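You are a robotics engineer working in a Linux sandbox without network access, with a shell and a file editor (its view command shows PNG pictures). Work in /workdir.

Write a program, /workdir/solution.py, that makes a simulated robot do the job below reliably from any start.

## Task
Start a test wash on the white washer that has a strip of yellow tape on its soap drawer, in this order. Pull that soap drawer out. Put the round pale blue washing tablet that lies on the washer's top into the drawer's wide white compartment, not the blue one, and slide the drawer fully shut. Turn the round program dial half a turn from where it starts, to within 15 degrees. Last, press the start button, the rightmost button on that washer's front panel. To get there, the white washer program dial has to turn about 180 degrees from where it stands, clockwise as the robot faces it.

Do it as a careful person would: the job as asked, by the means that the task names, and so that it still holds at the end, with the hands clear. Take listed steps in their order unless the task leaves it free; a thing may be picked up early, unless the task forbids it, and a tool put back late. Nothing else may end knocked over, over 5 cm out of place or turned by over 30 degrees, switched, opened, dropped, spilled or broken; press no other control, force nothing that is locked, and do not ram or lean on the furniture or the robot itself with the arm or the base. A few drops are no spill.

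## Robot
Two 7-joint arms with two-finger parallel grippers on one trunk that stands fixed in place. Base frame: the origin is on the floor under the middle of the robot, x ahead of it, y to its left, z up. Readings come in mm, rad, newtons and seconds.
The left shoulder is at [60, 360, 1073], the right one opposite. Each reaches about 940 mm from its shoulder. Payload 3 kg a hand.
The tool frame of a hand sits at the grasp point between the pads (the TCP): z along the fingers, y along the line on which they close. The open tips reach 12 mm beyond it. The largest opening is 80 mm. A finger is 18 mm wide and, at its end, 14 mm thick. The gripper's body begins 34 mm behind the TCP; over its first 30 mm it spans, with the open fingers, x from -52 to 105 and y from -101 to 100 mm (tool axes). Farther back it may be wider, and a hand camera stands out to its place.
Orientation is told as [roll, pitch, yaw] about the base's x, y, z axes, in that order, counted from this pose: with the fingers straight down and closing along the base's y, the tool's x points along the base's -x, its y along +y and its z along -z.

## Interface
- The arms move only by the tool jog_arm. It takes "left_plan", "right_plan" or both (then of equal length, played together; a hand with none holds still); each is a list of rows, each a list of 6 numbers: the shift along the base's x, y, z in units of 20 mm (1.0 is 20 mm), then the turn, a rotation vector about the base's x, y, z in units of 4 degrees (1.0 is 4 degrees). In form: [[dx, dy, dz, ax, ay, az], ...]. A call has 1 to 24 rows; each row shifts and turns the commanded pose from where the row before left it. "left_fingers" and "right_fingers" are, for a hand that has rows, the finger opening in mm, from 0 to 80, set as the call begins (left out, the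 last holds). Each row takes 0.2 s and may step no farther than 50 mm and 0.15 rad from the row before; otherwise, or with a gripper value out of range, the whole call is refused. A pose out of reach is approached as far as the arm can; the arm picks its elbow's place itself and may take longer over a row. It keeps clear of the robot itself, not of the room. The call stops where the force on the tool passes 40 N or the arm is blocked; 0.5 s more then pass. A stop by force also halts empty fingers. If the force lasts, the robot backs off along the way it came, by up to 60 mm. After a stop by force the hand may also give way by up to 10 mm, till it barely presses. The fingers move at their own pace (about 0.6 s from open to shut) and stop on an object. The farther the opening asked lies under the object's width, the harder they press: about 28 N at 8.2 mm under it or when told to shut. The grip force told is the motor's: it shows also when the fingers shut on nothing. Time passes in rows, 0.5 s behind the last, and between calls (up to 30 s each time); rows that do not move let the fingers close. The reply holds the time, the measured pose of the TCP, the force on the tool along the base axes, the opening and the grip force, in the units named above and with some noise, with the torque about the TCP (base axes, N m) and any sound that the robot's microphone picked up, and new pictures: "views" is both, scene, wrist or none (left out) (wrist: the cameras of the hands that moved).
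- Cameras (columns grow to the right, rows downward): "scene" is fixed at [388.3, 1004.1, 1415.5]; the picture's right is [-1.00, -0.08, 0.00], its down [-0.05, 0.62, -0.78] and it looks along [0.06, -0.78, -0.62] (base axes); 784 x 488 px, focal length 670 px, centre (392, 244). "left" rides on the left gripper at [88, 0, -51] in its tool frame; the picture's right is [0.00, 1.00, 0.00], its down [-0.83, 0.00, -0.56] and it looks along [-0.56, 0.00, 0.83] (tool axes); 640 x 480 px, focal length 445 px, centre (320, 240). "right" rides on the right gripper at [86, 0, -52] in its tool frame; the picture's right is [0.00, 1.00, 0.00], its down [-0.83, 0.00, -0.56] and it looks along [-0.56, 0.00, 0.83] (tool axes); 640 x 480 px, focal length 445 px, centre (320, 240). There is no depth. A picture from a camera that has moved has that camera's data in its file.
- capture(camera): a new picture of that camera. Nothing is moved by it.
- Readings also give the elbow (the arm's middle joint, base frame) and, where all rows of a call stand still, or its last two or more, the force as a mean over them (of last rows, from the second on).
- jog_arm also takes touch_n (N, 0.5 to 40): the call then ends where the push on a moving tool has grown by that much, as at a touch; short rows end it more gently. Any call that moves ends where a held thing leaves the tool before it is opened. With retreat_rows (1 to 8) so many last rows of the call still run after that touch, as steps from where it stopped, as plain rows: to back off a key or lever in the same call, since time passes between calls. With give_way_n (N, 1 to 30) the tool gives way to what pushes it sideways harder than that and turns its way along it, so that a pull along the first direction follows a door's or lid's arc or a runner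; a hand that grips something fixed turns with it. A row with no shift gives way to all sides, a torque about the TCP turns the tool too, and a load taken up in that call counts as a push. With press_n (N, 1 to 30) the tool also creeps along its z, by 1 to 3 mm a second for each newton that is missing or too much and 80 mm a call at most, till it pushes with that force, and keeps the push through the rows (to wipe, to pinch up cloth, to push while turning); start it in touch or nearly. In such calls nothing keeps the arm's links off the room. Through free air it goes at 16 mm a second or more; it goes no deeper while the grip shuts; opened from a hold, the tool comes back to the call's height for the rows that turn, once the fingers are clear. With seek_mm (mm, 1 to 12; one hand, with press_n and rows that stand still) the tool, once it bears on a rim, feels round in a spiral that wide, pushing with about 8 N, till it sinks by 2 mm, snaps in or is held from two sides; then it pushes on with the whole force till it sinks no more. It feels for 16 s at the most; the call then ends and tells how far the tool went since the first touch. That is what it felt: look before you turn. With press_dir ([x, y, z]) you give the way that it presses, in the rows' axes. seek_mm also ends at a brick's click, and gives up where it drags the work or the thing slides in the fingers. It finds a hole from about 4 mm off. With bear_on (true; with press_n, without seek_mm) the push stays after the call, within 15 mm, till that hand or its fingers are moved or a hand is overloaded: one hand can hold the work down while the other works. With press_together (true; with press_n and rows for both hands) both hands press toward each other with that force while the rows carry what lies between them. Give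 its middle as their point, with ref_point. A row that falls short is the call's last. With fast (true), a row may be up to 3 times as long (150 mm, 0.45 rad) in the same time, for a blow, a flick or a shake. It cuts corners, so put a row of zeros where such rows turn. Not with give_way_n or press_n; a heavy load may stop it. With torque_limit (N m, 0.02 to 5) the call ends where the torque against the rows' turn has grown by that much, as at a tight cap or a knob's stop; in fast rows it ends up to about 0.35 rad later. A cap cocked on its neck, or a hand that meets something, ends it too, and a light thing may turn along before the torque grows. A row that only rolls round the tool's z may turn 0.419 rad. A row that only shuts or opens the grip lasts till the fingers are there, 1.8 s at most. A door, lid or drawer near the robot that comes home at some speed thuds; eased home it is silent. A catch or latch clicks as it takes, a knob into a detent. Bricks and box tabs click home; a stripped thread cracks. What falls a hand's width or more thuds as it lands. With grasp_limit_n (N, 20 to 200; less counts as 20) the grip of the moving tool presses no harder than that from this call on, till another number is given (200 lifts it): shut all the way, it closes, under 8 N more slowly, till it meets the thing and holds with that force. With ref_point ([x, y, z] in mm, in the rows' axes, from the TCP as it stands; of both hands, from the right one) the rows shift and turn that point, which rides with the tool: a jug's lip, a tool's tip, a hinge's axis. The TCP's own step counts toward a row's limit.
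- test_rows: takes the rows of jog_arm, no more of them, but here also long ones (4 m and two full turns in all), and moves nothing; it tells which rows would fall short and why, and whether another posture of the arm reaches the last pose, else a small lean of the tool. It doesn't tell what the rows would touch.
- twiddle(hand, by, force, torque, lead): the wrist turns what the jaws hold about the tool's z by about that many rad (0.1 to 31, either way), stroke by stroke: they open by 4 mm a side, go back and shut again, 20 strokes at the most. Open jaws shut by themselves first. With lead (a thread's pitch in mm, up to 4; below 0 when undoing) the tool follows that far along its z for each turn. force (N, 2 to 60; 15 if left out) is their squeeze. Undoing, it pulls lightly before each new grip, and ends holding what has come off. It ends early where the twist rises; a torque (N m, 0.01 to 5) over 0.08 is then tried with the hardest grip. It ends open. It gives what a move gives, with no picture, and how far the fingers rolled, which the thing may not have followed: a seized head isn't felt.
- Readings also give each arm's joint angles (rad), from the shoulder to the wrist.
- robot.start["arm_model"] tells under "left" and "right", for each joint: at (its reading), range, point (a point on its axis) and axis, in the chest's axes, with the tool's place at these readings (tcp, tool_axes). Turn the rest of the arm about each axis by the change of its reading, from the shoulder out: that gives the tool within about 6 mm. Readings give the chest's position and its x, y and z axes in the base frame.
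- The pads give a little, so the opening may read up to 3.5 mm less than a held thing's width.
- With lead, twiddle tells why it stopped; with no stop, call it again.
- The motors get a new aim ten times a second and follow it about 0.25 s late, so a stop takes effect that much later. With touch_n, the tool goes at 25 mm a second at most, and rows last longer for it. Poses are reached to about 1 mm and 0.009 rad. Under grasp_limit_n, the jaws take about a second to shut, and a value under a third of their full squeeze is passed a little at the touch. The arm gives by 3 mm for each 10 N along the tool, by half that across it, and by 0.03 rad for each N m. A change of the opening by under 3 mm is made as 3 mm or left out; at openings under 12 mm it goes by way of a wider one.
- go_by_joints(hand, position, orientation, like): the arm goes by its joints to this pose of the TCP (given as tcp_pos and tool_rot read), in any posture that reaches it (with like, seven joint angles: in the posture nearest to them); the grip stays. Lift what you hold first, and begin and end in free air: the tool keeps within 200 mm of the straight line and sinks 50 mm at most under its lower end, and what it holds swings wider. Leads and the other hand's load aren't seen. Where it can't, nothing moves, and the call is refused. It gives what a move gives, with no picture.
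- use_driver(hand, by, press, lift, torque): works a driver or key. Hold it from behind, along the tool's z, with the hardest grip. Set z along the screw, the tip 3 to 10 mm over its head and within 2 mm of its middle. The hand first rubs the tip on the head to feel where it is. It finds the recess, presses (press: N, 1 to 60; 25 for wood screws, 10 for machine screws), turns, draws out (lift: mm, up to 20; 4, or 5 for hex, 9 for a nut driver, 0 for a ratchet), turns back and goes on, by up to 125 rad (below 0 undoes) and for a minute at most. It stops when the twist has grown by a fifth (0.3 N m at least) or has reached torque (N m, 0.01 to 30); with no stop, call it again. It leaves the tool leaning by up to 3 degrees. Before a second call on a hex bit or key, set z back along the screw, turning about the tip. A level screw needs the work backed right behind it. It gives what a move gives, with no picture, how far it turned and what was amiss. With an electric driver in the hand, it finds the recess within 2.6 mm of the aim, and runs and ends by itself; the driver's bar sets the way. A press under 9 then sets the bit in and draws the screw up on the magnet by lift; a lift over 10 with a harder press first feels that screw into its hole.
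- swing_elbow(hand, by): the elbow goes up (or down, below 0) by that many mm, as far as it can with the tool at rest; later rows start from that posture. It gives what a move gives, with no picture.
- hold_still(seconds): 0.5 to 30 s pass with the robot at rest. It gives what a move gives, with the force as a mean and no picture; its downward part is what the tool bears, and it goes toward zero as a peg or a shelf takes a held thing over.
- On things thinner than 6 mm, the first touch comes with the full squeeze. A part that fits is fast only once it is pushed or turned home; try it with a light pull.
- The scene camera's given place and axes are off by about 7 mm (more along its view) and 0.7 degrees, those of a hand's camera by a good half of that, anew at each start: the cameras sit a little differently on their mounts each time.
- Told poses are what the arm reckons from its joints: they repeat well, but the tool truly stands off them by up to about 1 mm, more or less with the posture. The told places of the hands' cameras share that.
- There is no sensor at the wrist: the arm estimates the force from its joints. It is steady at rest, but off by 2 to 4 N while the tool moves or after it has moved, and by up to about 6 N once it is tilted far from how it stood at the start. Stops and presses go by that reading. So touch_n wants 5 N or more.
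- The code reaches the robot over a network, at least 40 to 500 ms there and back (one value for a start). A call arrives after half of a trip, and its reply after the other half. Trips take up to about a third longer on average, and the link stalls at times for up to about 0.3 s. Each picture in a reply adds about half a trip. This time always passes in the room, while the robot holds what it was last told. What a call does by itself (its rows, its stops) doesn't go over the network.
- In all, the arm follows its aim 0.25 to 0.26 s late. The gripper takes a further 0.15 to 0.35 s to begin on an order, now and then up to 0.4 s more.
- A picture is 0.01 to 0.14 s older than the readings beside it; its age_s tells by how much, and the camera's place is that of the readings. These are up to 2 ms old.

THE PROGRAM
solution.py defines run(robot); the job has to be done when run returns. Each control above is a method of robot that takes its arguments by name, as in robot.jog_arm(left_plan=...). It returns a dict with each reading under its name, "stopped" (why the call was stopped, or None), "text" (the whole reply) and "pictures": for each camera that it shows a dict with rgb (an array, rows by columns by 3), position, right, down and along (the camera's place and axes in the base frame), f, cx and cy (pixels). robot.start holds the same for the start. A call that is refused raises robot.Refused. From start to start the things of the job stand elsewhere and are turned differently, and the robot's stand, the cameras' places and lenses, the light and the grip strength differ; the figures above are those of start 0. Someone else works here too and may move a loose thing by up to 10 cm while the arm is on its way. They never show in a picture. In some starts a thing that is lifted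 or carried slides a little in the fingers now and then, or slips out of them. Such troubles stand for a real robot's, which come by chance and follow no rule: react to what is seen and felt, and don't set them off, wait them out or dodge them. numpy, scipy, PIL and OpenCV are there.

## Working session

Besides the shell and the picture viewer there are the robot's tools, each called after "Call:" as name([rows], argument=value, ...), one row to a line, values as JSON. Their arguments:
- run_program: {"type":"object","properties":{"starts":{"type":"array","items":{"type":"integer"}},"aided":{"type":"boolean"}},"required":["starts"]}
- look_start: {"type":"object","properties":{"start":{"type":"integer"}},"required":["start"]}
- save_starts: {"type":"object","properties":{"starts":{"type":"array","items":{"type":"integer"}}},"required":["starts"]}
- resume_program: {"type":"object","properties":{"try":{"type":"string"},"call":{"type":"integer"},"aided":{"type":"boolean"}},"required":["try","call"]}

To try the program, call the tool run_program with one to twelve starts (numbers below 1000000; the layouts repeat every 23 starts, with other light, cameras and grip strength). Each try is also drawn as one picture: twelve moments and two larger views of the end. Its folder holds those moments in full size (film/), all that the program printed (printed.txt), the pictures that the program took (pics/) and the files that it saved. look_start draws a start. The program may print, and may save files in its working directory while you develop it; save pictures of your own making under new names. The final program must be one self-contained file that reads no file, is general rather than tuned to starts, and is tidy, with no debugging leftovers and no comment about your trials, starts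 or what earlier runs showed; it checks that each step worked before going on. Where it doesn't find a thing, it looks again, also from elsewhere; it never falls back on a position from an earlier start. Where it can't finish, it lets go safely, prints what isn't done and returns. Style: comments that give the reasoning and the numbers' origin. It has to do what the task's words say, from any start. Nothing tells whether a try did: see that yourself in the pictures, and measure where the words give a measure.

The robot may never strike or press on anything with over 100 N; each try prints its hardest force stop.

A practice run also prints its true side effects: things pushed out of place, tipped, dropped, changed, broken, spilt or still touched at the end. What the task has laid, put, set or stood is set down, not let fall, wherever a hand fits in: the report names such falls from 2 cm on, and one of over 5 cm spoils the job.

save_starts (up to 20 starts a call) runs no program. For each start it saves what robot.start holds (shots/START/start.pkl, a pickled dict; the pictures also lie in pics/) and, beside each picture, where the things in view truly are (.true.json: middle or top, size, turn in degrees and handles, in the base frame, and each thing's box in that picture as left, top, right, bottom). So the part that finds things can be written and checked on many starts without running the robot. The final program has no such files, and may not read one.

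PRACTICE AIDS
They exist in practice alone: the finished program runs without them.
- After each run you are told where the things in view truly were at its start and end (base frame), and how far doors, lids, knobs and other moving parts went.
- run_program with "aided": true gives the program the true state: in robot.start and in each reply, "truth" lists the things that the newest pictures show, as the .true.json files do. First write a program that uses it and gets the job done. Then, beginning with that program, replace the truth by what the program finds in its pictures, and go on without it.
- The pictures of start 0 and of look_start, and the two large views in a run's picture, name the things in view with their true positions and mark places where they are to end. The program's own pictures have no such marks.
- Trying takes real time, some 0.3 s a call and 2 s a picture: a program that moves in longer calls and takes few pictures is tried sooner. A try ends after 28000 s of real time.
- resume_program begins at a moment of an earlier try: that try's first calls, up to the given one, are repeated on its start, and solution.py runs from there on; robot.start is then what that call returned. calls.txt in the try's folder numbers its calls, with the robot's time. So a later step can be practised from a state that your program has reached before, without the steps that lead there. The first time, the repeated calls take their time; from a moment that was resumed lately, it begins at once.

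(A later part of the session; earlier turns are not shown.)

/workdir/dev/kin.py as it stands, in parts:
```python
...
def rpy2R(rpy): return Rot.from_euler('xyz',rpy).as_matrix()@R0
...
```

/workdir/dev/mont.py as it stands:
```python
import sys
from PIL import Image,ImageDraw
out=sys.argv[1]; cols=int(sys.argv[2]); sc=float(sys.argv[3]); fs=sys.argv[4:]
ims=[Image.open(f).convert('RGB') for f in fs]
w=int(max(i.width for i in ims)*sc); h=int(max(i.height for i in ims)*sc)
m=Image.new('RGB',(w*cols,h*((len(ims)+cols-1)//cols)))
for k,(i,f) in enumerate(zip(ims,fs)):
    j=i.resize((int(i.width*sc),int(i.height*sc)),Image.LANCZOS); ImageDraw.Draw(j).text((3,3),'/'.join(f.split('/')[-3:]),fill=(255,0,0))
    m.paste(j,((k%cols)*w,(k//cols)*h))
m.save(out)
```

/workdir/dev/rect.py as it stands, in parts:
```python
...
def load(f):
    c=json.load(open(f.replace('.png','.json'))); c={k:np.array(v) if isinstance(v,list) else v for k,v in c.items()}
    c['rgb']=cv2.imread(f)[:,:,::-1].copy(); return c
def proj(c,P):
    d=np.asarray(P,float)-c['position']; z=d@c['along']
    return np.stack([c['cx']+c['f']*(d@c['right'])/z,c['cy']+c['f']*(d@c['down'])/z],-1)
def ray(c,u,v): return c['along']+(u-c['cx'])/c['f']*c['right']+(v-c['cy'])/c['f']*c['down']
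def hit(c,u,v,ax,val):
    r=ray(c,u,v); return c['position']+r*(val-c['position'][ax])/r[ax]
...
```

View /workdir/pics/m.png

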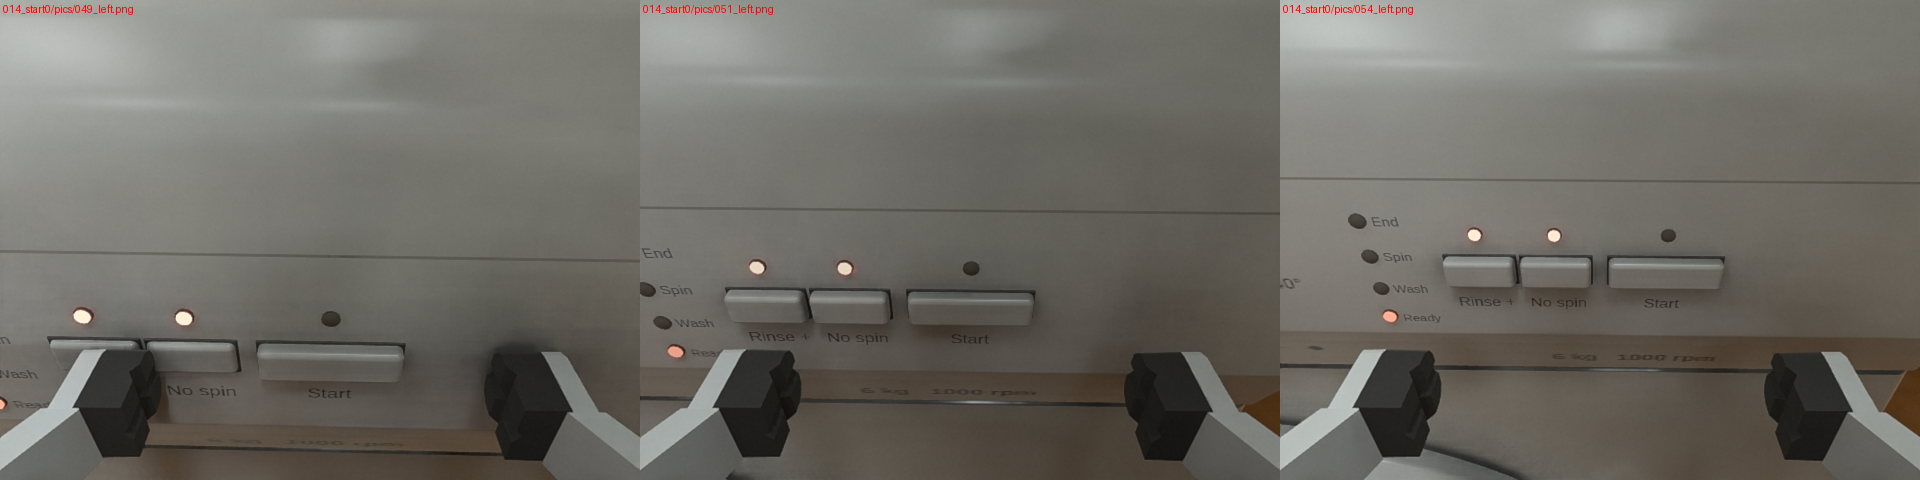

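Call:
resume_program(try="runs/013_start0", call=26, aided=true)

```text
start 0: the program ran to its end; ended at 85 s after 11 calls; force stops 0; side effects: none; picture: runs/015_start0/film.png
truly, at the start (base frame, mm): white washer soap drawer middle [574.0, 531.0, 770.0], slid to 0.0 (shut 0.0, open 170.0); washing tablet middle [687.0, 395.0, 857.0], turned -90.0 degrees; white washer program dial middle [508.0, 331.0, 777.0], turned to 0.0 degrees (shut 0.0, open 324.0); white washer start button middle [517.0, 153.0, 772.0], slid to -0.0 (shut 0.0, open 2.0); masking tape strip middle [518.0, 522.0, 792.0], turned -90.0 degrees; white washer no spin button middle [517.0, 186.0, 772.0], slid to -0.0 (shut 0.0, open 2.0); white washer rinse plus button middle [517.0, 209.0, 772.0], slid to -0.0 (shut 0.0, open 2.0)
truly, at the end (base frame, mm): white washer soap drawer middle [574.0, 531.0, 770.0], slid to 0.0 (shut 0.0, open 170.0); washing tablet middle [687.0, 395.0, 857.0], turned -90.0 degrees; white washer program dial middle [508.0, 331.0, 777.0], turned to 180.9 degrees (shut 0.0, open 324.0); white washer start button middle [517.0, 153.0, 772.0], slid to -0.0 (shut 0.0, open 2.0); white washer no spin button middle [517.0, 186.0, 772.0], slid to -0.0 (shut 0.0, open 2.0); white washer rinse plus button middle [517.0, 209.0, 772.0], slid to -0.0 (shut 0.0, open 2.0); white washer door middle [526.0, 337.0, 468.0], turned to 0.0 degrees (shut 0.0, open 135.0); masking tape strip middle [518.0, 522.0, 792.0], turned -90.0 degrees
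truly, parts that move: white washer soap drawer slides from 0 (shut) to 170 (open) mm: 0 at the start, 0 to 0 on the way, 0 at the end; white washer program dial turns from 0 (shut) to 324 (open) degrees: 0 at the start, 0 to 180.9 on the way, 180.9 at the end; white washer start button slides from 0 (shut) to 2 (open) mm: -0 at the start, -0 to 2 on the way, -0 at the end; white washer no spin button slides from 0 (shut) to 2 (open) mm: -0 at the start, -0 to -0 on the way, -0 at the end; white washer rinse plus button slides from 0 (shut) to 2 (open) mm: -0 at the start, -0 to -0 on the way, -0 at the end; white washer door turns from 0 (shut) to 135 (open) degrees: 0 at the start, 0 to 0 on the way, 0 at the end
move t 63.9 [499.6, 153.1, 772.3] z [ 1.  0. -0.] F [-1.5, 3.8, -1.4] M [-0.56, -0.3, -0.36] gap 0.0 21.9 q [-0.9   1.59  0.78  2.52  2.52  1.77 -1.16]
move t 65.5 [501.7, 153.0, 772.0] z [ 1.  0. -0.] F [-0.6, 4.3, -0.4] M [-0.65, -0.3, -0.46] gap 0.0 21.3 q [-0.9   1.59  0.78  2.52  2.53  1.77 -1.15]
[-0.0, -0.0, -0.0]
move t 67.2 [502.3, 153.1, 772.3] z [ 1.  0. -0.] F [-0.7, 4.6, -0.1] M [-0.58, -0.23, -0.53] gap 0.0 22.3 q [-0.9   1.59  0.78  2.52  2.53  1.76 -1.15]
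[-0.0, -0.0, -0.0]
move t 69.0 [503.0, 153.1, 771.9] z [ 1. -0. -0.] F [-1.7, 4.7, -0.1] M [-0.55, -0.3, -0.59] gap 0.0 22.0 q [-0.9   1.59  0.78  2.52  2.53  1.76 -1.15]
[0.5, -0.0, -0.0]
move t 70.8 [503.9, 152.9, 772.1] z [ 1.  0. -0.] F [-2.6, 4.6, 0.0] M [-0.49, -0.32, -0.56] gap 0.0 22.0 q [-0.9   1.59  0.78  2.52  2.53  1.76 -1.15]
    ['heard: click']
[1.2, -0.0, -0.0]
move t 72.6 [504.5, 152.9, 772.0] z [ 1. -0. -0.] F [-4.4, 4.5, 0.0] M [-0.54, -0.38, -0.54] gap 0.0 21.7 q [-0.9   1.59  0.79  2.52  2.53  1.76 -1.15]
[2.0, -0.0, -0.0]
move t 74.4 [504.5, 152.9, 772.0] z [ 1.  0. -0.] F [-5.8, 5.1, 0.1] M [-0.51, -0.37, -0.55] gap 0.0 22.0 q [-0.9   1.59  0.79  2.52  2.53  1.76 -1.15]
[2.0, -0.0, -0.0]
move t 76.2 [504.6, 152.9, 772.1] z [ 1. -0. -0.] F [-8.3, 6.1, 0.9] M [-0.53, -0.38, -0.56] gap 0.0 21.7 q [-0.9   1.59  0.79  2.52  2.53  1.75 -1.15]
[2.0, -0.0, -0.0]
move t 77.4 [484.9, 153.3, 772.4] z [ 1.   -0.01 -0.  ] F [0.9, 3.3, -0.6] M [-0.41, -0.22, -0.4] gap 0.0 22.1 q [-0.9   1.59  0.75  2.56  2.5   1.8  -1.16]
int angles: [0.773, -0.042, 0.091, 2.093, 0.005, 1.091, 0.862]
right_elbow: [104.0, -306.9, 1392.0]
chest position: [-0.0, -0.1, 1073.0]
chest axes: [[1.0, 0.0, 0.0], [0.0, 1.0, 0.0], [0.0, 0.0, 1.0]]
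move t 84.9 [469.8, 169.9, 772.1] z [ 1. -0. -0.] F [0.5, 3.4, -0.3] M [-0.53, -0.3, -0.19] gap 79.6 0.0 q [-0.94  1.55  0.71  2.61  2.48  1.81 -1.14]
```

```bash
cd /workdir; d=$(ls -d runs/*/ | tail -1); python3 dev/mont.py pics/m.png 5 0.6 $(ls ${d}pics/*left.png | tail -9) runs/013_start0/pics/035_left.png
```

```text
(no output)
```

View /workdir/pics/m.png

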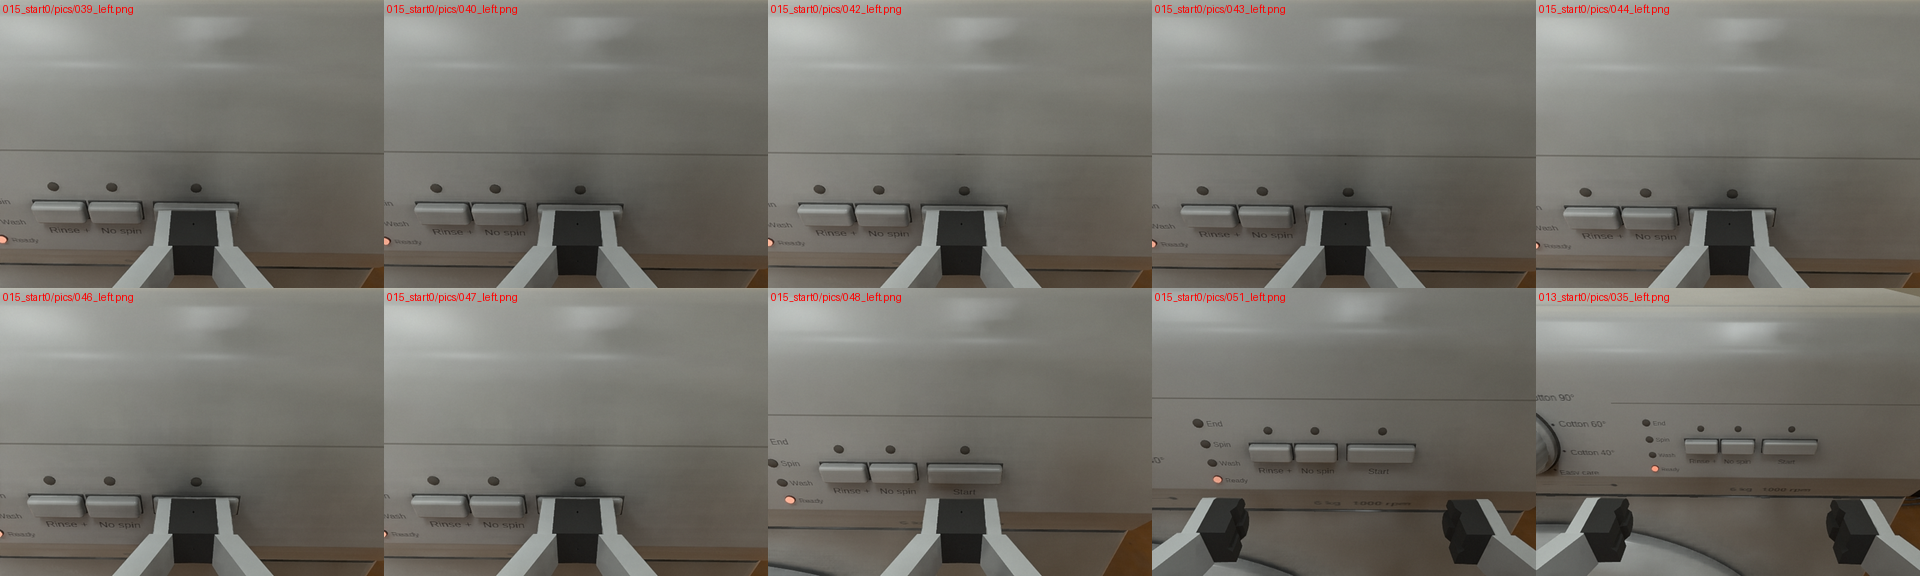

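```bash
cd /workdir/dev; cat > calib0.py <<'E'
from rect import *
from scipy.optimize import least_squares
from scipy.spatial.transform import Rotation as Rot
np.set_printoptions(precision=2,suppress=True,linewidth=200)
fs=['004_start0/pics/002','004_start0/pics/003','004_start0/pics/005','006_start0/pics/004','005_start0/pics/029','006_start0/pics/002']
data=[]
for f in fs:
    c=load(f'../runs/{f}_left.png'); g=cv2.cvtColor(c['rgb'],cv2.COLOR_RGB2GRAY).astype(np.float32)
    G=cv2.resize(g,None,fx=4,fy=4,interpolation=cv2.INTER_CUBIC)
    u,v=proj(c,[519,521,768]); 
    face=np.median([g[int(b),int(a)] for a,b in proj(c,[[519,y,z] for y,z in((470,756),(570,756),(521,815))]) if 0<a<640 and 0<b<480])
    m=(G<0.6*face).astype(np.uint8); n,lab=cv2.connectedComponents(m)
    L=lab[int(v*4),int(u*4)]
    cs,_=cv2.findContours((lab==L).astype(np.uint8),cv2.RETR_EXTERNAL,cv2.CHAIN_APPROX_NONE)
    p=(max(cs,key=len)[::8,0]+0.5)/4
    p=p[(p[:,0]>3)&(p[:,0]<637)&(p[:,1]>3)&(p[:,1]<(340 if f.endswith('006_start0/pics/002') else 477))]
    data.append((c,p)); print(f,face,len(p))
def fix(c,d):
    M=np.c_[c['right'],c['down'],c['along']]; M2=M@Rot.from_rotvec(d[3:6]).as_matrix()
    return dict(c,position=c['position']+M@d[:3],right=M2[:,0],down=M2[:,1],along=M2[:,2])
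def res(x,full=False):
    d=x[:6]; px,py,pz,yaw,w,hh=x[6:]
    n=np.array([np.cos(yaw),np.sin(yaw),0]); l=np.array([-n[1],n[0],0]); o=np.array([px,py,pz]); out=[]
    Rr=(w*w/4+hh*hh)/(2*hh)
    for c,p in data:
        k=fix(c,d); r=ray(k,p[:,:1],p[:,1:]); P=k['position']+r*(((o-k['position'])@n)/(r@n))[:,None]-o
        a,b=P@l,P[:,2]; e=np.maximum(b,np.hypot(a,b-(Rr-hh))-Rr); out.append(e)
    if full: return out
    return np.r_[np.concatenate(out)*0.3,d[:3]/4*0.3,d[3:]/0.007*0.3,(px-519)*3,yaw*300]
s=least_squares(res,[0,0,0,0,0,0,519,521,774,0,158,24],loss='soft_l1',f_scale=0.2,x_scale=[1,1,1,.01,.01,.01,1,1,1,.01,1,1])
print(s.x[:3],np.degrees(s.x[3:6]),s.x[6:]); print([(round(e.mean(),2),round(e.std(),2)) for e in res(s.x,True)])
np.save('cal0.npy',s.x[:6])
E
python3 calib0.py
```

```text
004_start0/pics/002 129.0 357
004_start0/pics/003 118.0 562
004_start0/pics/005 148.0 467
006_start0/pics/004 3.0 0
005_start0/pics/029 111.0 586
006_start0/pics/002 120.0 337
[ 0.53  8.97 -4.26] [ 0.69 -0.49 -0.35] [518.08 519.78 772.77  -0.   166.17  24.65]
[(np.float64(0.0), np.float64(0.1)), (np.float64(0.03), np.float64(0.1)), (np.float64(-0.01), np.float64(0.15)), (np.float64(nan), np.float64(nan)), (np.float64(-0.07), np.float64(0.09)), (np.float64(0.07), np.float64(0.05))]/workdir/dev/calib0.py:31: RuntimeWarning: Mean of empty slice.
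  print(s.x[:3],np.degrees(s.x[3:6]),s.x[6:]); print([(round(e.mean(),2),round(e.std(),2)) for e in res(s.x,True)])
numpy/_core/_methods.py:144: RuntimeWarning: invalid value encountered in scalar divide
  ret = ret.dtype.type(ret / rcount)
numpy/_core/_methods.py:222: RuntimeWarning: Degrees of freedom <= 0 for slice
  ret = _var(a, axis=axis, dtype=dtype, out=out, ddof=ddof,
numpy/_core/_methods.py:180: RuntimeWarning: invalid value encountered in divide
  arrmean = um.true_divide(arrmean, div, out=arrmean,
numpy/_core/_methods.py:214: RuntimeWarning: invalid value encountered in scalar divide
  ret = ret.dtype.type(ret / rcount)
```

```bash
cd /workdir/dev; sed -i "s/face=np.median(.*$/face=np.median(g[g>np.percentile(g,25)])*0.95/; s/u,v=proj(c,\[519,521,768\]); /u,v=proj(c,[519,521,768 if 'start0\/pics\/004' not in f else 758])/" calib0.py; python3 calib0.py;  sed -i "s/(px-519)\*3,yaw\*300/(px-519)*0.01,yaw*3/" calib0.py; python3 calib0.py
```

```text
004_start0/pics/002 123.5 357
004_start0/pics/003 114.95 562
004_start0/pics/005 137.75 467
006_start0/pics/004 109.25 579
005_start0/pics/029 117.799995 586
006_start0/pics/002 132.05 336
[-1.22  8.12 -4.28] [ 0.67 -0.11 -0.32] [518.44 520.04 773.55  -0.   166.43  24.72]
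[(np.float64(-0.06), np.float64(0.12)), (np.float64(-0.02), np.float64(0.1)), (np.float64(-0.06), np.float64(0.18)), (np.float64(0.1), np.float64(0.1)), (np.float64(-0.1), np.float64(0.1)), (np.float64(0.16), np.float64(0.11))]
004_start0/pics/002 123.5 357
004_start0/pics/003 114.95 562
004_start0/pics/005 137.75 467
006_start0/pics/004 109.25 579
005_start0/pics/029 117.799995 586
006_start0/pics/002 132.05 336
[-1.27  8.2  -4.9 ] [ 0.64 -0.09 -0.32] [518.14 520.05 773.52  -0.   166.87  24.8 ]
[(np.float64(-0.07), np.float64(0.12)), (np.float64(-0.02), np.float64(0.1)), (np.float64(-0.06), np.float64(0.17)), (np.float64(0.11), np.float64(0.1)), (np.float64(-0.09), np.float64(0.1)), (np.float64(0.16), np.float64(0.11))]
```

```bash
cd /workdir/dev; cat > pads.py <<'E'
import pickle,json
from rect import *
from kin import *
from scipy.optimize import least_squares
np.set_printoptions(precision=2,suppress=True,linewidth=200)
def step_at(profile):
    d=np.clip(np.diff(profile),0,None); k=int(np.argmax(d)); lo,hi=max(k-2,0),k+3
    w=d[lo:hi]**2
    return lo+1+(w@np.arange(len(w)))/max(w.sum(),1e-6)
def pad_marks(rgb):
    g=cv2.GaussianBlur(rgb.max(axis=2).astype(np.float32),(0,0),0.8)
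    out=[]
    for side in (0,1):
        half=g[:,:320] if side==0 else g[:,:319:-1]
        zone=half[320:,40:230]
        black=np.percentile(zone,8); white=np.percentile(zone,80)
        m=np.zeros(half.shape,np.uint8); m[320:,40:230]=zone<black+0.27*(white-black)
        m=cv2.morphologyEx(m,cv2.MORPH_OPEN,np.ones((7,7),np.uint8))
        n,lab,st,_=cv2.connectedComponentsWithStats(m)
        k=1+np.argmax(st[1:,4]); x,y,w,h,a=st[k]; blob=lab==k
        tops=blob.argmax(0); cols=np.flatnonzero(blob.any(0)&(tops<=y+2)); cols=cols[len(cols)//4:len(cols)-len(cols)//4]
        v=y+7-step_at(half[y-7:y+7,cols].mean(1)[::-1])
        rows=np.flatnonzero(blob[:,x+w-1]); r=int(rows.mean())
        u=x+w-7+step_at(half[r-4:r+5,x+w-7:x+w+7].mean(0))
        f=(lambda u:u) if side==0 else (lambda u:640-u)
        out.append((f(u),r+.5,f(cols.mean()+.5),v,w,h,a,black,white))
    return np.array(out)
if __name__=='__main__':
    d0=np.load('cal0.npy')
    def fix(c,d):
        M=np.c_[c['right'],c['down'],c['along']]; M2=M@Rot.from_rotvec(d[3:6]).as_matrix()
        return dict(c,position=c['position']+M@d[:3],right=M2[:,0],down=M2[:,1],along=M2[:,2])
    for s in range(23):
        d=pickle.load(open(f'../shots/{s}/start.pkl','rb'))
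        for h in ('left','right'): print(s,h,*pad_marks(d['pictures'][h]['rgb']))
    d=pickle.load(open(f'../shots/0/start.pkl','rb')); c=fix(d['pictures']['left'],d0); R=rpy2R(d['left_tool_rot']); p=np.array(d['left_tcp_pos'])
    ct=dict(c,position=R.T@(c['position']-p),**{k:R.T@c[k] for k in('right','down','along')}); print(ct['position'])
    m=pad_marks(c['rgb'])
    for r,sg in zip(m,(-1,1)):
        print('dome',[hit(ct,r[0],r[1],1,sg*y) for y in (37,38,39,40)])
        print('top',[hit(ct,r[2],r[3],2,z) for z in (11,12)])
    for f in ('002','007'): print(pad_marks(load(f'../runs/013_start0/pics/{f}_left.png')['rgb']))
    for f in ('033','034'): print(pad_marks(load(f'../runs/011_start0/pics/{f}_left.png')['rgb']))
E
python3 pads.py
```

```text
0 left [ 160.8   388.5   126.5   350.08   84.    106.   6653.     28.71  170.19] [ 484.25  389.5   518.5   353.     85.    107.   6815.     29.44  163.53]
0 right [ 156.57  405.5   122.5   369.54   83.    106.   6620.     23.69   98.57] [ 477.18  407.5   511.    370.35   83.    107.   6664.     27.55  149.22]
1 left [ 142.27  411.5   103.    374.41  100.    105.   8044.     29.77  177.55] [ 494.82  414.5   532.5   376.    100.    105.   8026.     37.07  162.9 ]
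1 right [ 176.78  401.5   143.    365.58   81.    110.   6725.     34.71  129.03] [ 510.76  405.5   549.    367.43   88.    112.   7618.     34.93  183.9 ]
2 left [ 142.99  407.5   105.    368.71   95.    111.   7873.     28.59  177.22] [ 482.96  409.5   521.    369.51   91.    112.   7661.     36.84  175.73]
2 right [ 148.48  409.5   112.5   373.15   90.    107.   7251.     31.08  122.03] [ 482.23  408.5   517.5   371.18   89.    108.   7257.     35.83  180.69]
3 left [ 167.45  407.5   134.    370.59   84.    109.   6776.     31.83  181.95] [ 493.23  404.5   528.5   369.66   89.    108.   7049.     38.02  187.09]
3 right [ 137.39  413.5    97.    374.58   96.    105.   8126.     35.38  130.5 ] [ 499.4   414.5   539.5   374.48  100.    105.   8299.     33.9   182.66]
4 left [ 140.26  422.5   103.5   387.62   96.     92.   6838.     27.76  171.31] [ 477.54  422.5   514.    386.13   89.     95.   6605.     33.65  162.77]
4 right [ 154.91  412.5   118.5   376.64   90.    103.   7146.     30.44  117.87] [ 493.45  412.5   530.5   374.4    94.    105.   7470.     34.05  181.25]
5 left [ 165.52  428.5   132.    393.37   87.     86.   5994.     29.54  162.29] [ 500.51  433.5   536.5   399.2    94.     82.   5928.     30.17  166.13]
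5 right [ 125.42  431.5    85.5   393.82   85.     86.   6355.     30.07  165.43] [ 478.42  433.5   515.5   396.09   96.     83.   6320.     26.97  164.2 ]
6 left [ 155.46  417.5   119.5   380.89   90.     99.   6835.     32.03  190.21] [ 489.46  415.5   524.5   379.6    91.    102.   7089.     38.31  178.58]
6 right [ 148.4   420.5   111.    383.12   96.     97.   7223.     35.86  132.3 ] [ 498.55  421.5   537.5   382.74   99.     97.   7460.     41.87  206.76]
7 left [ 180.47  417.5   147.5   381.26   81.     98.   6216.     28.85  176.82] [ 507.22  413.5   541.5   379.25   93.    102.   7160.     32.74  167.84]
7 right [ 160.    414.5   125.    378.13   87.    102.   6841.     27.64  113.28] [ 493.38  416.5   529.5   379.3    93.    100.   7125.     30.31  157.48]
8 left [ 171.92  419.5   137.    382.18   87.     97.   6574.     35.72  201.96] [ 506.59  418.5   543.5   382.34   93.     98.   7226.     41.39  196.45]
8 right [ 149.11  425.5   112.    389.24   96.     91.   6797.     37.43  138.08] [ 499.6   425.5   538.    388.04  100.     91.   7113.     39.4   198.65]
9 left [ 146.99  417.5   109.5   379.18   95.    100.   7409.     39.38  204.58] [ 490.97  418.5   528.    381.41   95.     99.   7242.     44.66  137.08]
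9 right [ 158.75  414.5   124.5   380.24   84.     99.   6387.     40.5   143.31] [ 481.18  414.5   515.5   378.33   85.    101.   6539.     40.71  204.04]
10 left [ 138.07  455.5    99.5   417.49   95.     62.   4748.     39.56  200.81] [ 494.27  452.5   532.5   417.33   94.     62.   4666.     45.46  129.8 ]
10 right [ 154.96  404.5   122.    370.18   81.    104.   6249.     39.86  148.99] [ 467.25  404.5   499.    369.16   78.    103.   6065.     42.4   208.23]
11 left [ 142.17  396.5   104.    356.49   95.    113.   7924.     35.1   200.22] [ 482.12  394.5   518.    356.32   92.    115.   7771.     43.7   188.77]
11 right [ 162.35  402.5   127.    364.32   89.    114.   7505.     42.17  155.92] [ 503.39  403.5   541.5   364.21   96.    115.   8082.     44.01  212.9 ]
12 left [ 161.09  410.5   125.    371.89   91.    108.   7460.     34.55  190.78] [ 502.48  408.5   539.5   371.37   97.    109.   7887.     42.46  148.72]
12 right [ 151.77  407.5   114.5   369.22   95.    111.   7896.     37.07  134.57] [ 501.19  411.5   540.5   371.49   98.    108.   8159.     35.77  193.34]
13 left [ 161.73  412.5   128.5   377.21   83.    102.   6368.     35.51  192.91] [ 478.65  410.5   511.    376.93   82.    103.   6376.     45.18  148.42]
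13 right [ 140.97  399.5   104.    362.36   92.    111.   7549.     39.4   150.37] [ 477.71  398.5   513.    359.61   88.    111.   7279.     48.67  225.27]
14 left [ 127.17  443.5    88.5   408.14   87.     71.   5334.     37.73  201.85] [ 468.39  441.5   502.5   406.6    89.     73.   5143.     51.    151.14]
14 right [ 155.43  400.5   119.5   362.3    88.    111.   7208.     39.93  146.92] [ 489.62  401.5   526.5   363.42   91.    111.   7446.     41.29  212.48]
15 left [ 150.89  400.5   114.    361.31   92.    112.   7639.     28.87  171.42] [ 488.19  397.5   534.    359.58   91.    115.   7694.     32.95  170.3 ]
15 right [ 157.81  424.5   121.    388.31   91.     91.   6590.     35.16  130.26] [ 500.46  423.5   538.    386.12   97.     94.   7046.     37.77  190.55]
16 left [ 153.88  425.5   116.5   387.24   96.     92.   6938.     34.27  200.65] [ 501.63  423.5   539.    386.4    98.     94.   7269.     45.08  197.49]
16 right [ 165.49  402.5   133.    367.26   79.    105.   6197.     38.83  140.01] [ 481.28  403.5   515.    368.08   82.    104.   6400.     40.81  207.27]
17 left [ 139.59  430.5   101.5   392.39   99.     87.   6770.     26.71  168.74] [ 487.21  428.5   523.    392.83   96.     88.   6657.     31.9   158.26]
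17 right [ 172.51  398.5   139.    362.3    80.    108.   6516.     28.61  114.41] [ 497.25  400.5   533.5   363.52   89.    108.   7135.     32.04  165.16]
18 left [ 155.93  403.5   120.5   365.02   88.    111.   7282.     40.4   194.64] [ 486.06  404.5   521.5   366.73   89.    111.   7266.     43.42  127.54]
18 right [ 140.96  421.5   101.5   384.45  100.     95.   7420.     35.64  133.35] [ 498.29  424.5   537.5   385.15  101.     94.   7487.     36.89  188.18]
19 left [ 152.9   392.5   117.5   353.99   87.    108.   6991.     29.27  173.89] [ 479.07  392.5   525.5   354.9    85.    111.   6935.     34.21  170.05]
19 right [ 129.65  427.5    86.    386.24   89.     94.   7310.     35.31  132.56] [ 515.43  427.5   560.    385.29   84.     94.   7073.     32.61  174.94]
20 left [ 155.65  425.5   121.    389.05   88.     91.   6244.     31.73  173.48] [ 486.25  422.5   520.    387.66   87.     92.   6292.     37.63  114.13]
20 right [ 140.19  420.5   103.5   384.32   91.     95.   6733.     44.08  161.58] [ 473.29  419.5   507.5   382.42   86.     97.   6519.     46.99  221.98]
21 left [ 158.46  402.5   121.5   363.63   90.    114.   7618.     25.33  164.34] [ 499.14  400.5   537.32  362.83   96.    117.   8122.     32.42  160.4 ]
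21 right [ 141.17  408.5   102.    368.65  100.    111.   8452.     34.42  134.06] [ 498.41  410.5   538.5   369.19  101.    110.   8571.     35.51  176.1 ]
22 left [ 150.67  392.5   116.5   356.11   84.    104.   6439.     40.16  223.84] [ 465.91  393.5   504.5   356.82   77.    106.   6171.     52.52  220.43]
22 right [ 142.91  419.5   108.    384.7    89.     95.   6510.     47.88  172.96] [ 469.76  419.5   503.    383.41   83.     96.   6258.     47.87  222.03]
[ 84.03  -1.24 -59.44]
dome [array([  0.79, -37.  ,   5.14]), array([ -1.54, -38.  ,   6.95]), array([ -3.86, -39.  ,   8.75]), array([ -6.19, -40.  ,  10.56])]
top [array([  6.72, -45.45,  11.  ]), array([  5.62, -46.08,  12.  ])]
dome [array([-2.28, 37.  ,  7.8 ]), array([-4.53, 38.  ,  9.56]), array([-6.79, 39.  , 11.32]), array([-9.05, 40.  , 13.08])]
top [array([ 6.53, 43.94, 11.  ]), array([ 5.43, 44.58, 12.  ])]
[[ 208.01  323.5   122.    314.43  164.     36.   4184.     15.76  112.64]
 [ 484.3   390.5   518.    352.92   83.    106.   6623.     32.01  115.3 ]]
[[ 161.14  386.5   136.5   350.42   80.    105.   4540.     25.87   91.2 ]
 [ 484.24  389.5   518.    353.01   83.    106.   6644.     23.59   76.21]]
[[ 161.7   388.5   127.5   350.14   84.    105.   6620.     38.35  184.72]
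 [ 483.38  390.5   517.5   352.96   85.    107.   6763.     37.68  158.42]]
[[ 161.76  387.5   128.    350.28   84.    105.   6610.     36.16  153.66]
 [ 483.39  390.5   517.    352.96   84.    107.   6729.     34.53  132.12]]
```

```bash
cd /workdir; ls; ls dev runs; cat dev/kin.py dev/helpers.py dev/rect.py dev/pads.py
```

```text
dev
pics
runs
shots
solution.py
start0
summ.py
dev:
cal0.npy
calib0.py
e1.py
e10.py
e11.py
e2.py
e3.py
e4.py
e5.py
e6.py
e7.py
e8.py
e9.py
helpers.py
kin.py
mont.py
pads.py
rect.py
t1.py

runs:
002_start1
004_start0
005_start0
006_start0
007_start0
008_start0
009_start0
010_start0
011_start0
012_start0
013_start0
014_start0
015_start0
import numpy as np
from scipy.spatial.transform import Rotation as Rot
R0=np.diag([-1.,1.,-1.])
def rpy2R(rpy): return Rot.from_euler('xyz',rpy).as_matrix()@R0
def R2rpy(R):
    import warnings
    with warnings.catch_warnings():
        warnings.simplefilter('ignore')
        return Rot.from_matrix(R@R0).as_euler('xyz')
def unit(v):
    v=np.asarray(v,float); return v/np.linalg.norm(v)
def rot(axis,a):
    x,y,z=axis; K=np.array([[0,-z,y],[z,0,-x],[-y,x,0]])
    return np.eye(3)+np.sin(a)*K+(1-np.cos(a))*K@K
class Arm:
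    def __init__(s,start,hand):
        m=start['arm_model'][hand]
        c=np.array(start['chest position']); A=np.array(start['chest axes']).T
        s.at=np.array(m['at']); s.axis=np.array([unit(A@a) for a in m['axis']]); s.pt=np.array(m['point'])@A.T+c
        s.lo,s.hi=np.array(m['range']).T
        s.tcp=A@m['tcp']+c; s.R=Rot.from_matrix(A@np.array(m['tool_axes']).T).as_matrix()
    def fk(s,q):
        R=np.eye(3); t=np.zeros(3); P=[];A=[]
        for i in range(7):
            P.append(R@s.pt[i]+t); A.append(R@s.axis[i])
            r=rot(s.axis[i],q[i]-s.at[i])
            t=t+R@(s.pt[i]-r@s.pt[i]); R=R@r
        return R@s.tcp+t,R@s.R,np.array(P),np.array(A)
    def ik(s,p,R,q,n=80,center=0.0):
        q=np.array(q,float)
        for _ in range(n):
            p0,Rc,P,A=s.fk(q)
            e=np.r_[(p-p0)/300,Rot.from_matrix(R@Rc.T).as_rotvec()]
            if np.abs(e).max()<1e-3: return q
            J=np.vstack([np.cross(A,p0-P).T/300,A.T])
            dq=J.T@np.linalg.solve(J@J.T+1e-3*np.eye(6),e)
            dq*=min(1,0.4/np.abs(dq).max())
            q=np.clip(q+dq,s.lo+0.02,s.hi-0.02)
        return None
    def margin(s,q): return min((q-s.lo).min(),(s.hi-q).min())
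def frame(z,xhint):
    z=unit(z); x=unit(np.array(xhint,float)-z*(z@xhint)); return np.c_[x,np.cross(z,x),z]
class Bot:
    def __init__(s,robot):
        s.r=robot; s.last=robot.start
        s.cmd={h:s.pose(h) for h in ('left','right')}
    def pose(s,h): return np.array(s.last[h+'_tcp_pos'],float),rpy2R(s.last[h+'_tool_rot'])
    def show(s,h,tag=''):
        l=s.last; R=s.pose(h)[1]
        print(tag,'t',l['clock'],l[h+'_tcp_pos'],'z',np.round(R[:,2],2),'F',l[h+'_wrist_force'],'M',l[h+'_moment'],'gap',l[h+'_finger_gap'],l[h+'_gripper_force'],'q',np.round(l[h+'_joint angles'],2))
        extra=[x[:200] for x in l['text'].split('\n') if not x.startswith(('left_','right_','clock','chest','left joints allow','right joints allow'))]
        if extra: print('   ',extra)
    def rows(s,h,p,R,step=30,astep=0.12):
        p0,Ra=s.cmd[h]
        d=np.array(p,float)-p0; w=Rot.from_matrix(R@Ra.T).as_rotvec()
        n=max(1,int(np.ceil(max(np.linalg.norm(d)/step,np.linalg.norm(w)/astep))))
        return [[float(x) for x in np.r_[d/n/20,np.degrees(w)/n/4]]]*n
    def move(s,h,p,R=None,fingers=None,step=30,astep=0.12,views='none',still=0,**kw):
        R=s.cmd[h][1] if R is None else R
        rows=s.rows(h,p,R,step,astep)+[[0]*6]*still
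        ok=True
        while rows:
            a={h+'_plan':rows[:24]}; rows=rows[24:]
            if fingers is not None: a[h+'_fingers']=fingers
            s.last=s.r.jog_arm(views='none' if rows else views,**a,**kw)
            if s.last['stopped'] or 'out of reach' in s.last['text']: ok=False; break
        s.cmd[h]=(np.array(p,float),R) if ok and 'press_n' not in kw else s.pose(h)
        s.show(h,'move')
        return ok
    def test(s,h,p,R):
        t=s.r.test_rows(**{h+'_plan':s.rows(h,p,R,1000,3)}); print('test',np.round(p),np.round(R[:,2],2),t['text'] if len(t['text'])<400 else t); return t
    def joints(s,h,p,R,like):
        s.last=s.r.go_by_joints(hand=h,position=[float(x) for x in p],orientation=[float(x) for x in R2rpy(R)],like=[float(x) for x in like]); s.show(h,'joints')
        s.cmd[h]=(np.array(p,float),R)
def tilted(deg,up=1):
    t=np.radians(deg); return frame([np.cos(t),0,-np.sin(t)],np.array([0,0,up]))
def now(b,name='drawer'):
    t=b.last.get('truth')
    if isinstance(t,dict): t=t.get('things',[])
    return [x['now'] for x in t or [] if name in x['name'] and 'now' in x]
import json,sys,numpy as np,cv2
def load(f):
    c=json.load(open(f.replace('.png','.json'))); c={k:np.array(v) if isinstance(v,list) else v for k,v in c.items()}
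    c['rgb']=cv2.imread(f)[:,:,::-1].copy(); return c
def proj(c,P):
    d=np.asarray(P,float)-c['position']; z=d@c['along']
    return np.stack([c['cx']+c['f']*(d@c['right'])/z,c['cy']+c['f']*(d@c['down'])/z],-1)
def ray(c,u,v): return c['along']+(u-c['cx'])/c['f']*c['right']+(v-c['cy'])/c['f']*c['down']
def hit(c,u,v,ax,val):
    r=ray(c,u,v); return c['position']+r*(val-c['position'][ax])/r[ax]
def tri(obs):
    A=np.zeros((3,3));b=np.zeros(3)
    for c,u,v in obs:
        r=ray(c,u,v); r/=np.linalg.norm(r); M=np.eye(3)-np.outer(r,r); A+=M; b+=M@c['position']
    return np.linalg.solve(A,b)
def rect(c,x,y0,y1,z0,z1,s=4,gam=1,grid=10):
    Y,Z=np.meshgrid(np.arange(y0,y1,-1/s),np.arange(z0,z1,-1/s))
    uv=proj(c,np.stack([np.full_like(Y,x),Y,Z],-1)).astype(np.float32)-0.5
    im=cv2.remap(c['rgb'],uv[...,0],uv[...,1],cv2.INTER_CUBIC)
    im=(255*(im/255.)**gam).astype(np.uint8)
    for y in range(int(y1)//grid*grid+grid,int(y0),grid):
        cv2.line(im,(int((y0-y)*s),0),(int((y0-y)*s),6),(255,0,0)); 
        if y%(2*grid)==0: cv2.putText(im,str(y),(int((y0-y)*s)-12,18),0,0.35,(255,0,0))
    for z in range(int(z1)//grid*grid+grid,int(z0),grid):
        cv2.line(im,(0,int((z0-z)*s)),(6,int((z0-z)*s)),(255,0,0)); cv2.putText(im,str(z),(8,int((z0-z)*s)+4),0,0.35,(255,0,0))
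    return im
import pickle,json
from rect import *
from kin import *
from scipy.optimize import least_squares
np.set_printoptions(precision=2,suppress=True,linewidth=200)
def step_at(profile):
    d=np.clip(np.diff(profile),0,None); k=int(np.argmax(d)); lo,hi=max(k-2,0),k+3
    w=d[lo:hi]**2
    return lo+1+(w@np.arange(len(w)))/max(w.sum(),1e-6)
def pad_marks(rgb):
    g=cv2.GaussianBlur(rgb.max(axis=2).astype(np.float32),(0,0),0.8)
    out=[]
    for side in (0,1):
        half=g[:,:320] if side==0 else g[:,:319:-1]
        zone=half[320:,40:230]
        black=np.percentile(zone,8); white=np.percentile(zone,80)
        m=np.zeros(half.shape,np.uint8); m[320:,40:230]=zone<black+0.27*(white-black)
        m=cv2.morphologyEx(m,cv2.MORPH_OPEN,np.ones((7,7),np.uint8))
        n,lab,st,_=cv2.connectedComponentsWithStats(m)
        k=1+np.argmax(st[1:,4]); x,y,w,h,a=st[k]; blob=lab==k
        tops=blob.argmax(0); cols=np.flatnonzero(blob.any(0)&(tops<=y+2)); cols=cols[len(cols)//4:len(cols)-len(cols)//4]
        v=y+7-step_at(half[y-7:y+7,cols].mean(1)[::-1])
        rows=np.flatnonzero(blob[:,x+w-1]); r=int(rows.mean())
        u=x+w-7+step_at(half[r-4:r+5,x+w-7:x+w+7].mean(0))
        f=(lambda u:u) if side==0 else (lambda u:640-u)
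        out.append((f(u),r+.5,f(cols.mean()+.5),v,w,h,a,black,white))
    return np.array(out)
if __name__=='__main__':
    d0=np.load('cal0.npy')
    def fix(c,d):
        M=np.c_[c['right'],c['down'],c['along']]; M2=M@Rot.from_rotvec(d[3:6]).as_matrix()
        return dict(c,position=c['position']+M@d[:3],right=M2[:,0],down=M2[:,1],along=M2[:,2])
    for s in range(23):
        d=pickle.load(open(f'../shots/{s}/start.pkl','rb'))
        for h in ('left','right'): print(s,h,*pad_marks(d['pictures'][h]['rgb']))
    d=pickle.load(open(f'../shots/0/start.pkl','rb')); c=fix(d['pictures']['left'],d0); R=rpy2R(d['left_tool_rot']); p=np.array(d['left_tcp_pos'])
    ct=dict(c,position=R.T@(c['position']-p),**{k:R.T@c[k] for k in('right','down','along')}); print(ct['position'])
    m=pad_marks(c['rgb'])
    for r,sg in zip(m,(-1,1)):
        print('dome',[hit(ct,r[0],r[1],1,sg*y) for y in (37,38,39,40)])
        print('top',[hit(ct,r[2],r[3],2,z) for z in (11,12)])
    for f in ('002','007'): print(pad_marks(load(f'../runs/013_start0/pics/{f}_left.png')['rgb']))
    for f in ('033','034'): print(pad_marks(load(f'../runs/011_start0/pics/{f}_left.png')['rgb']))
```

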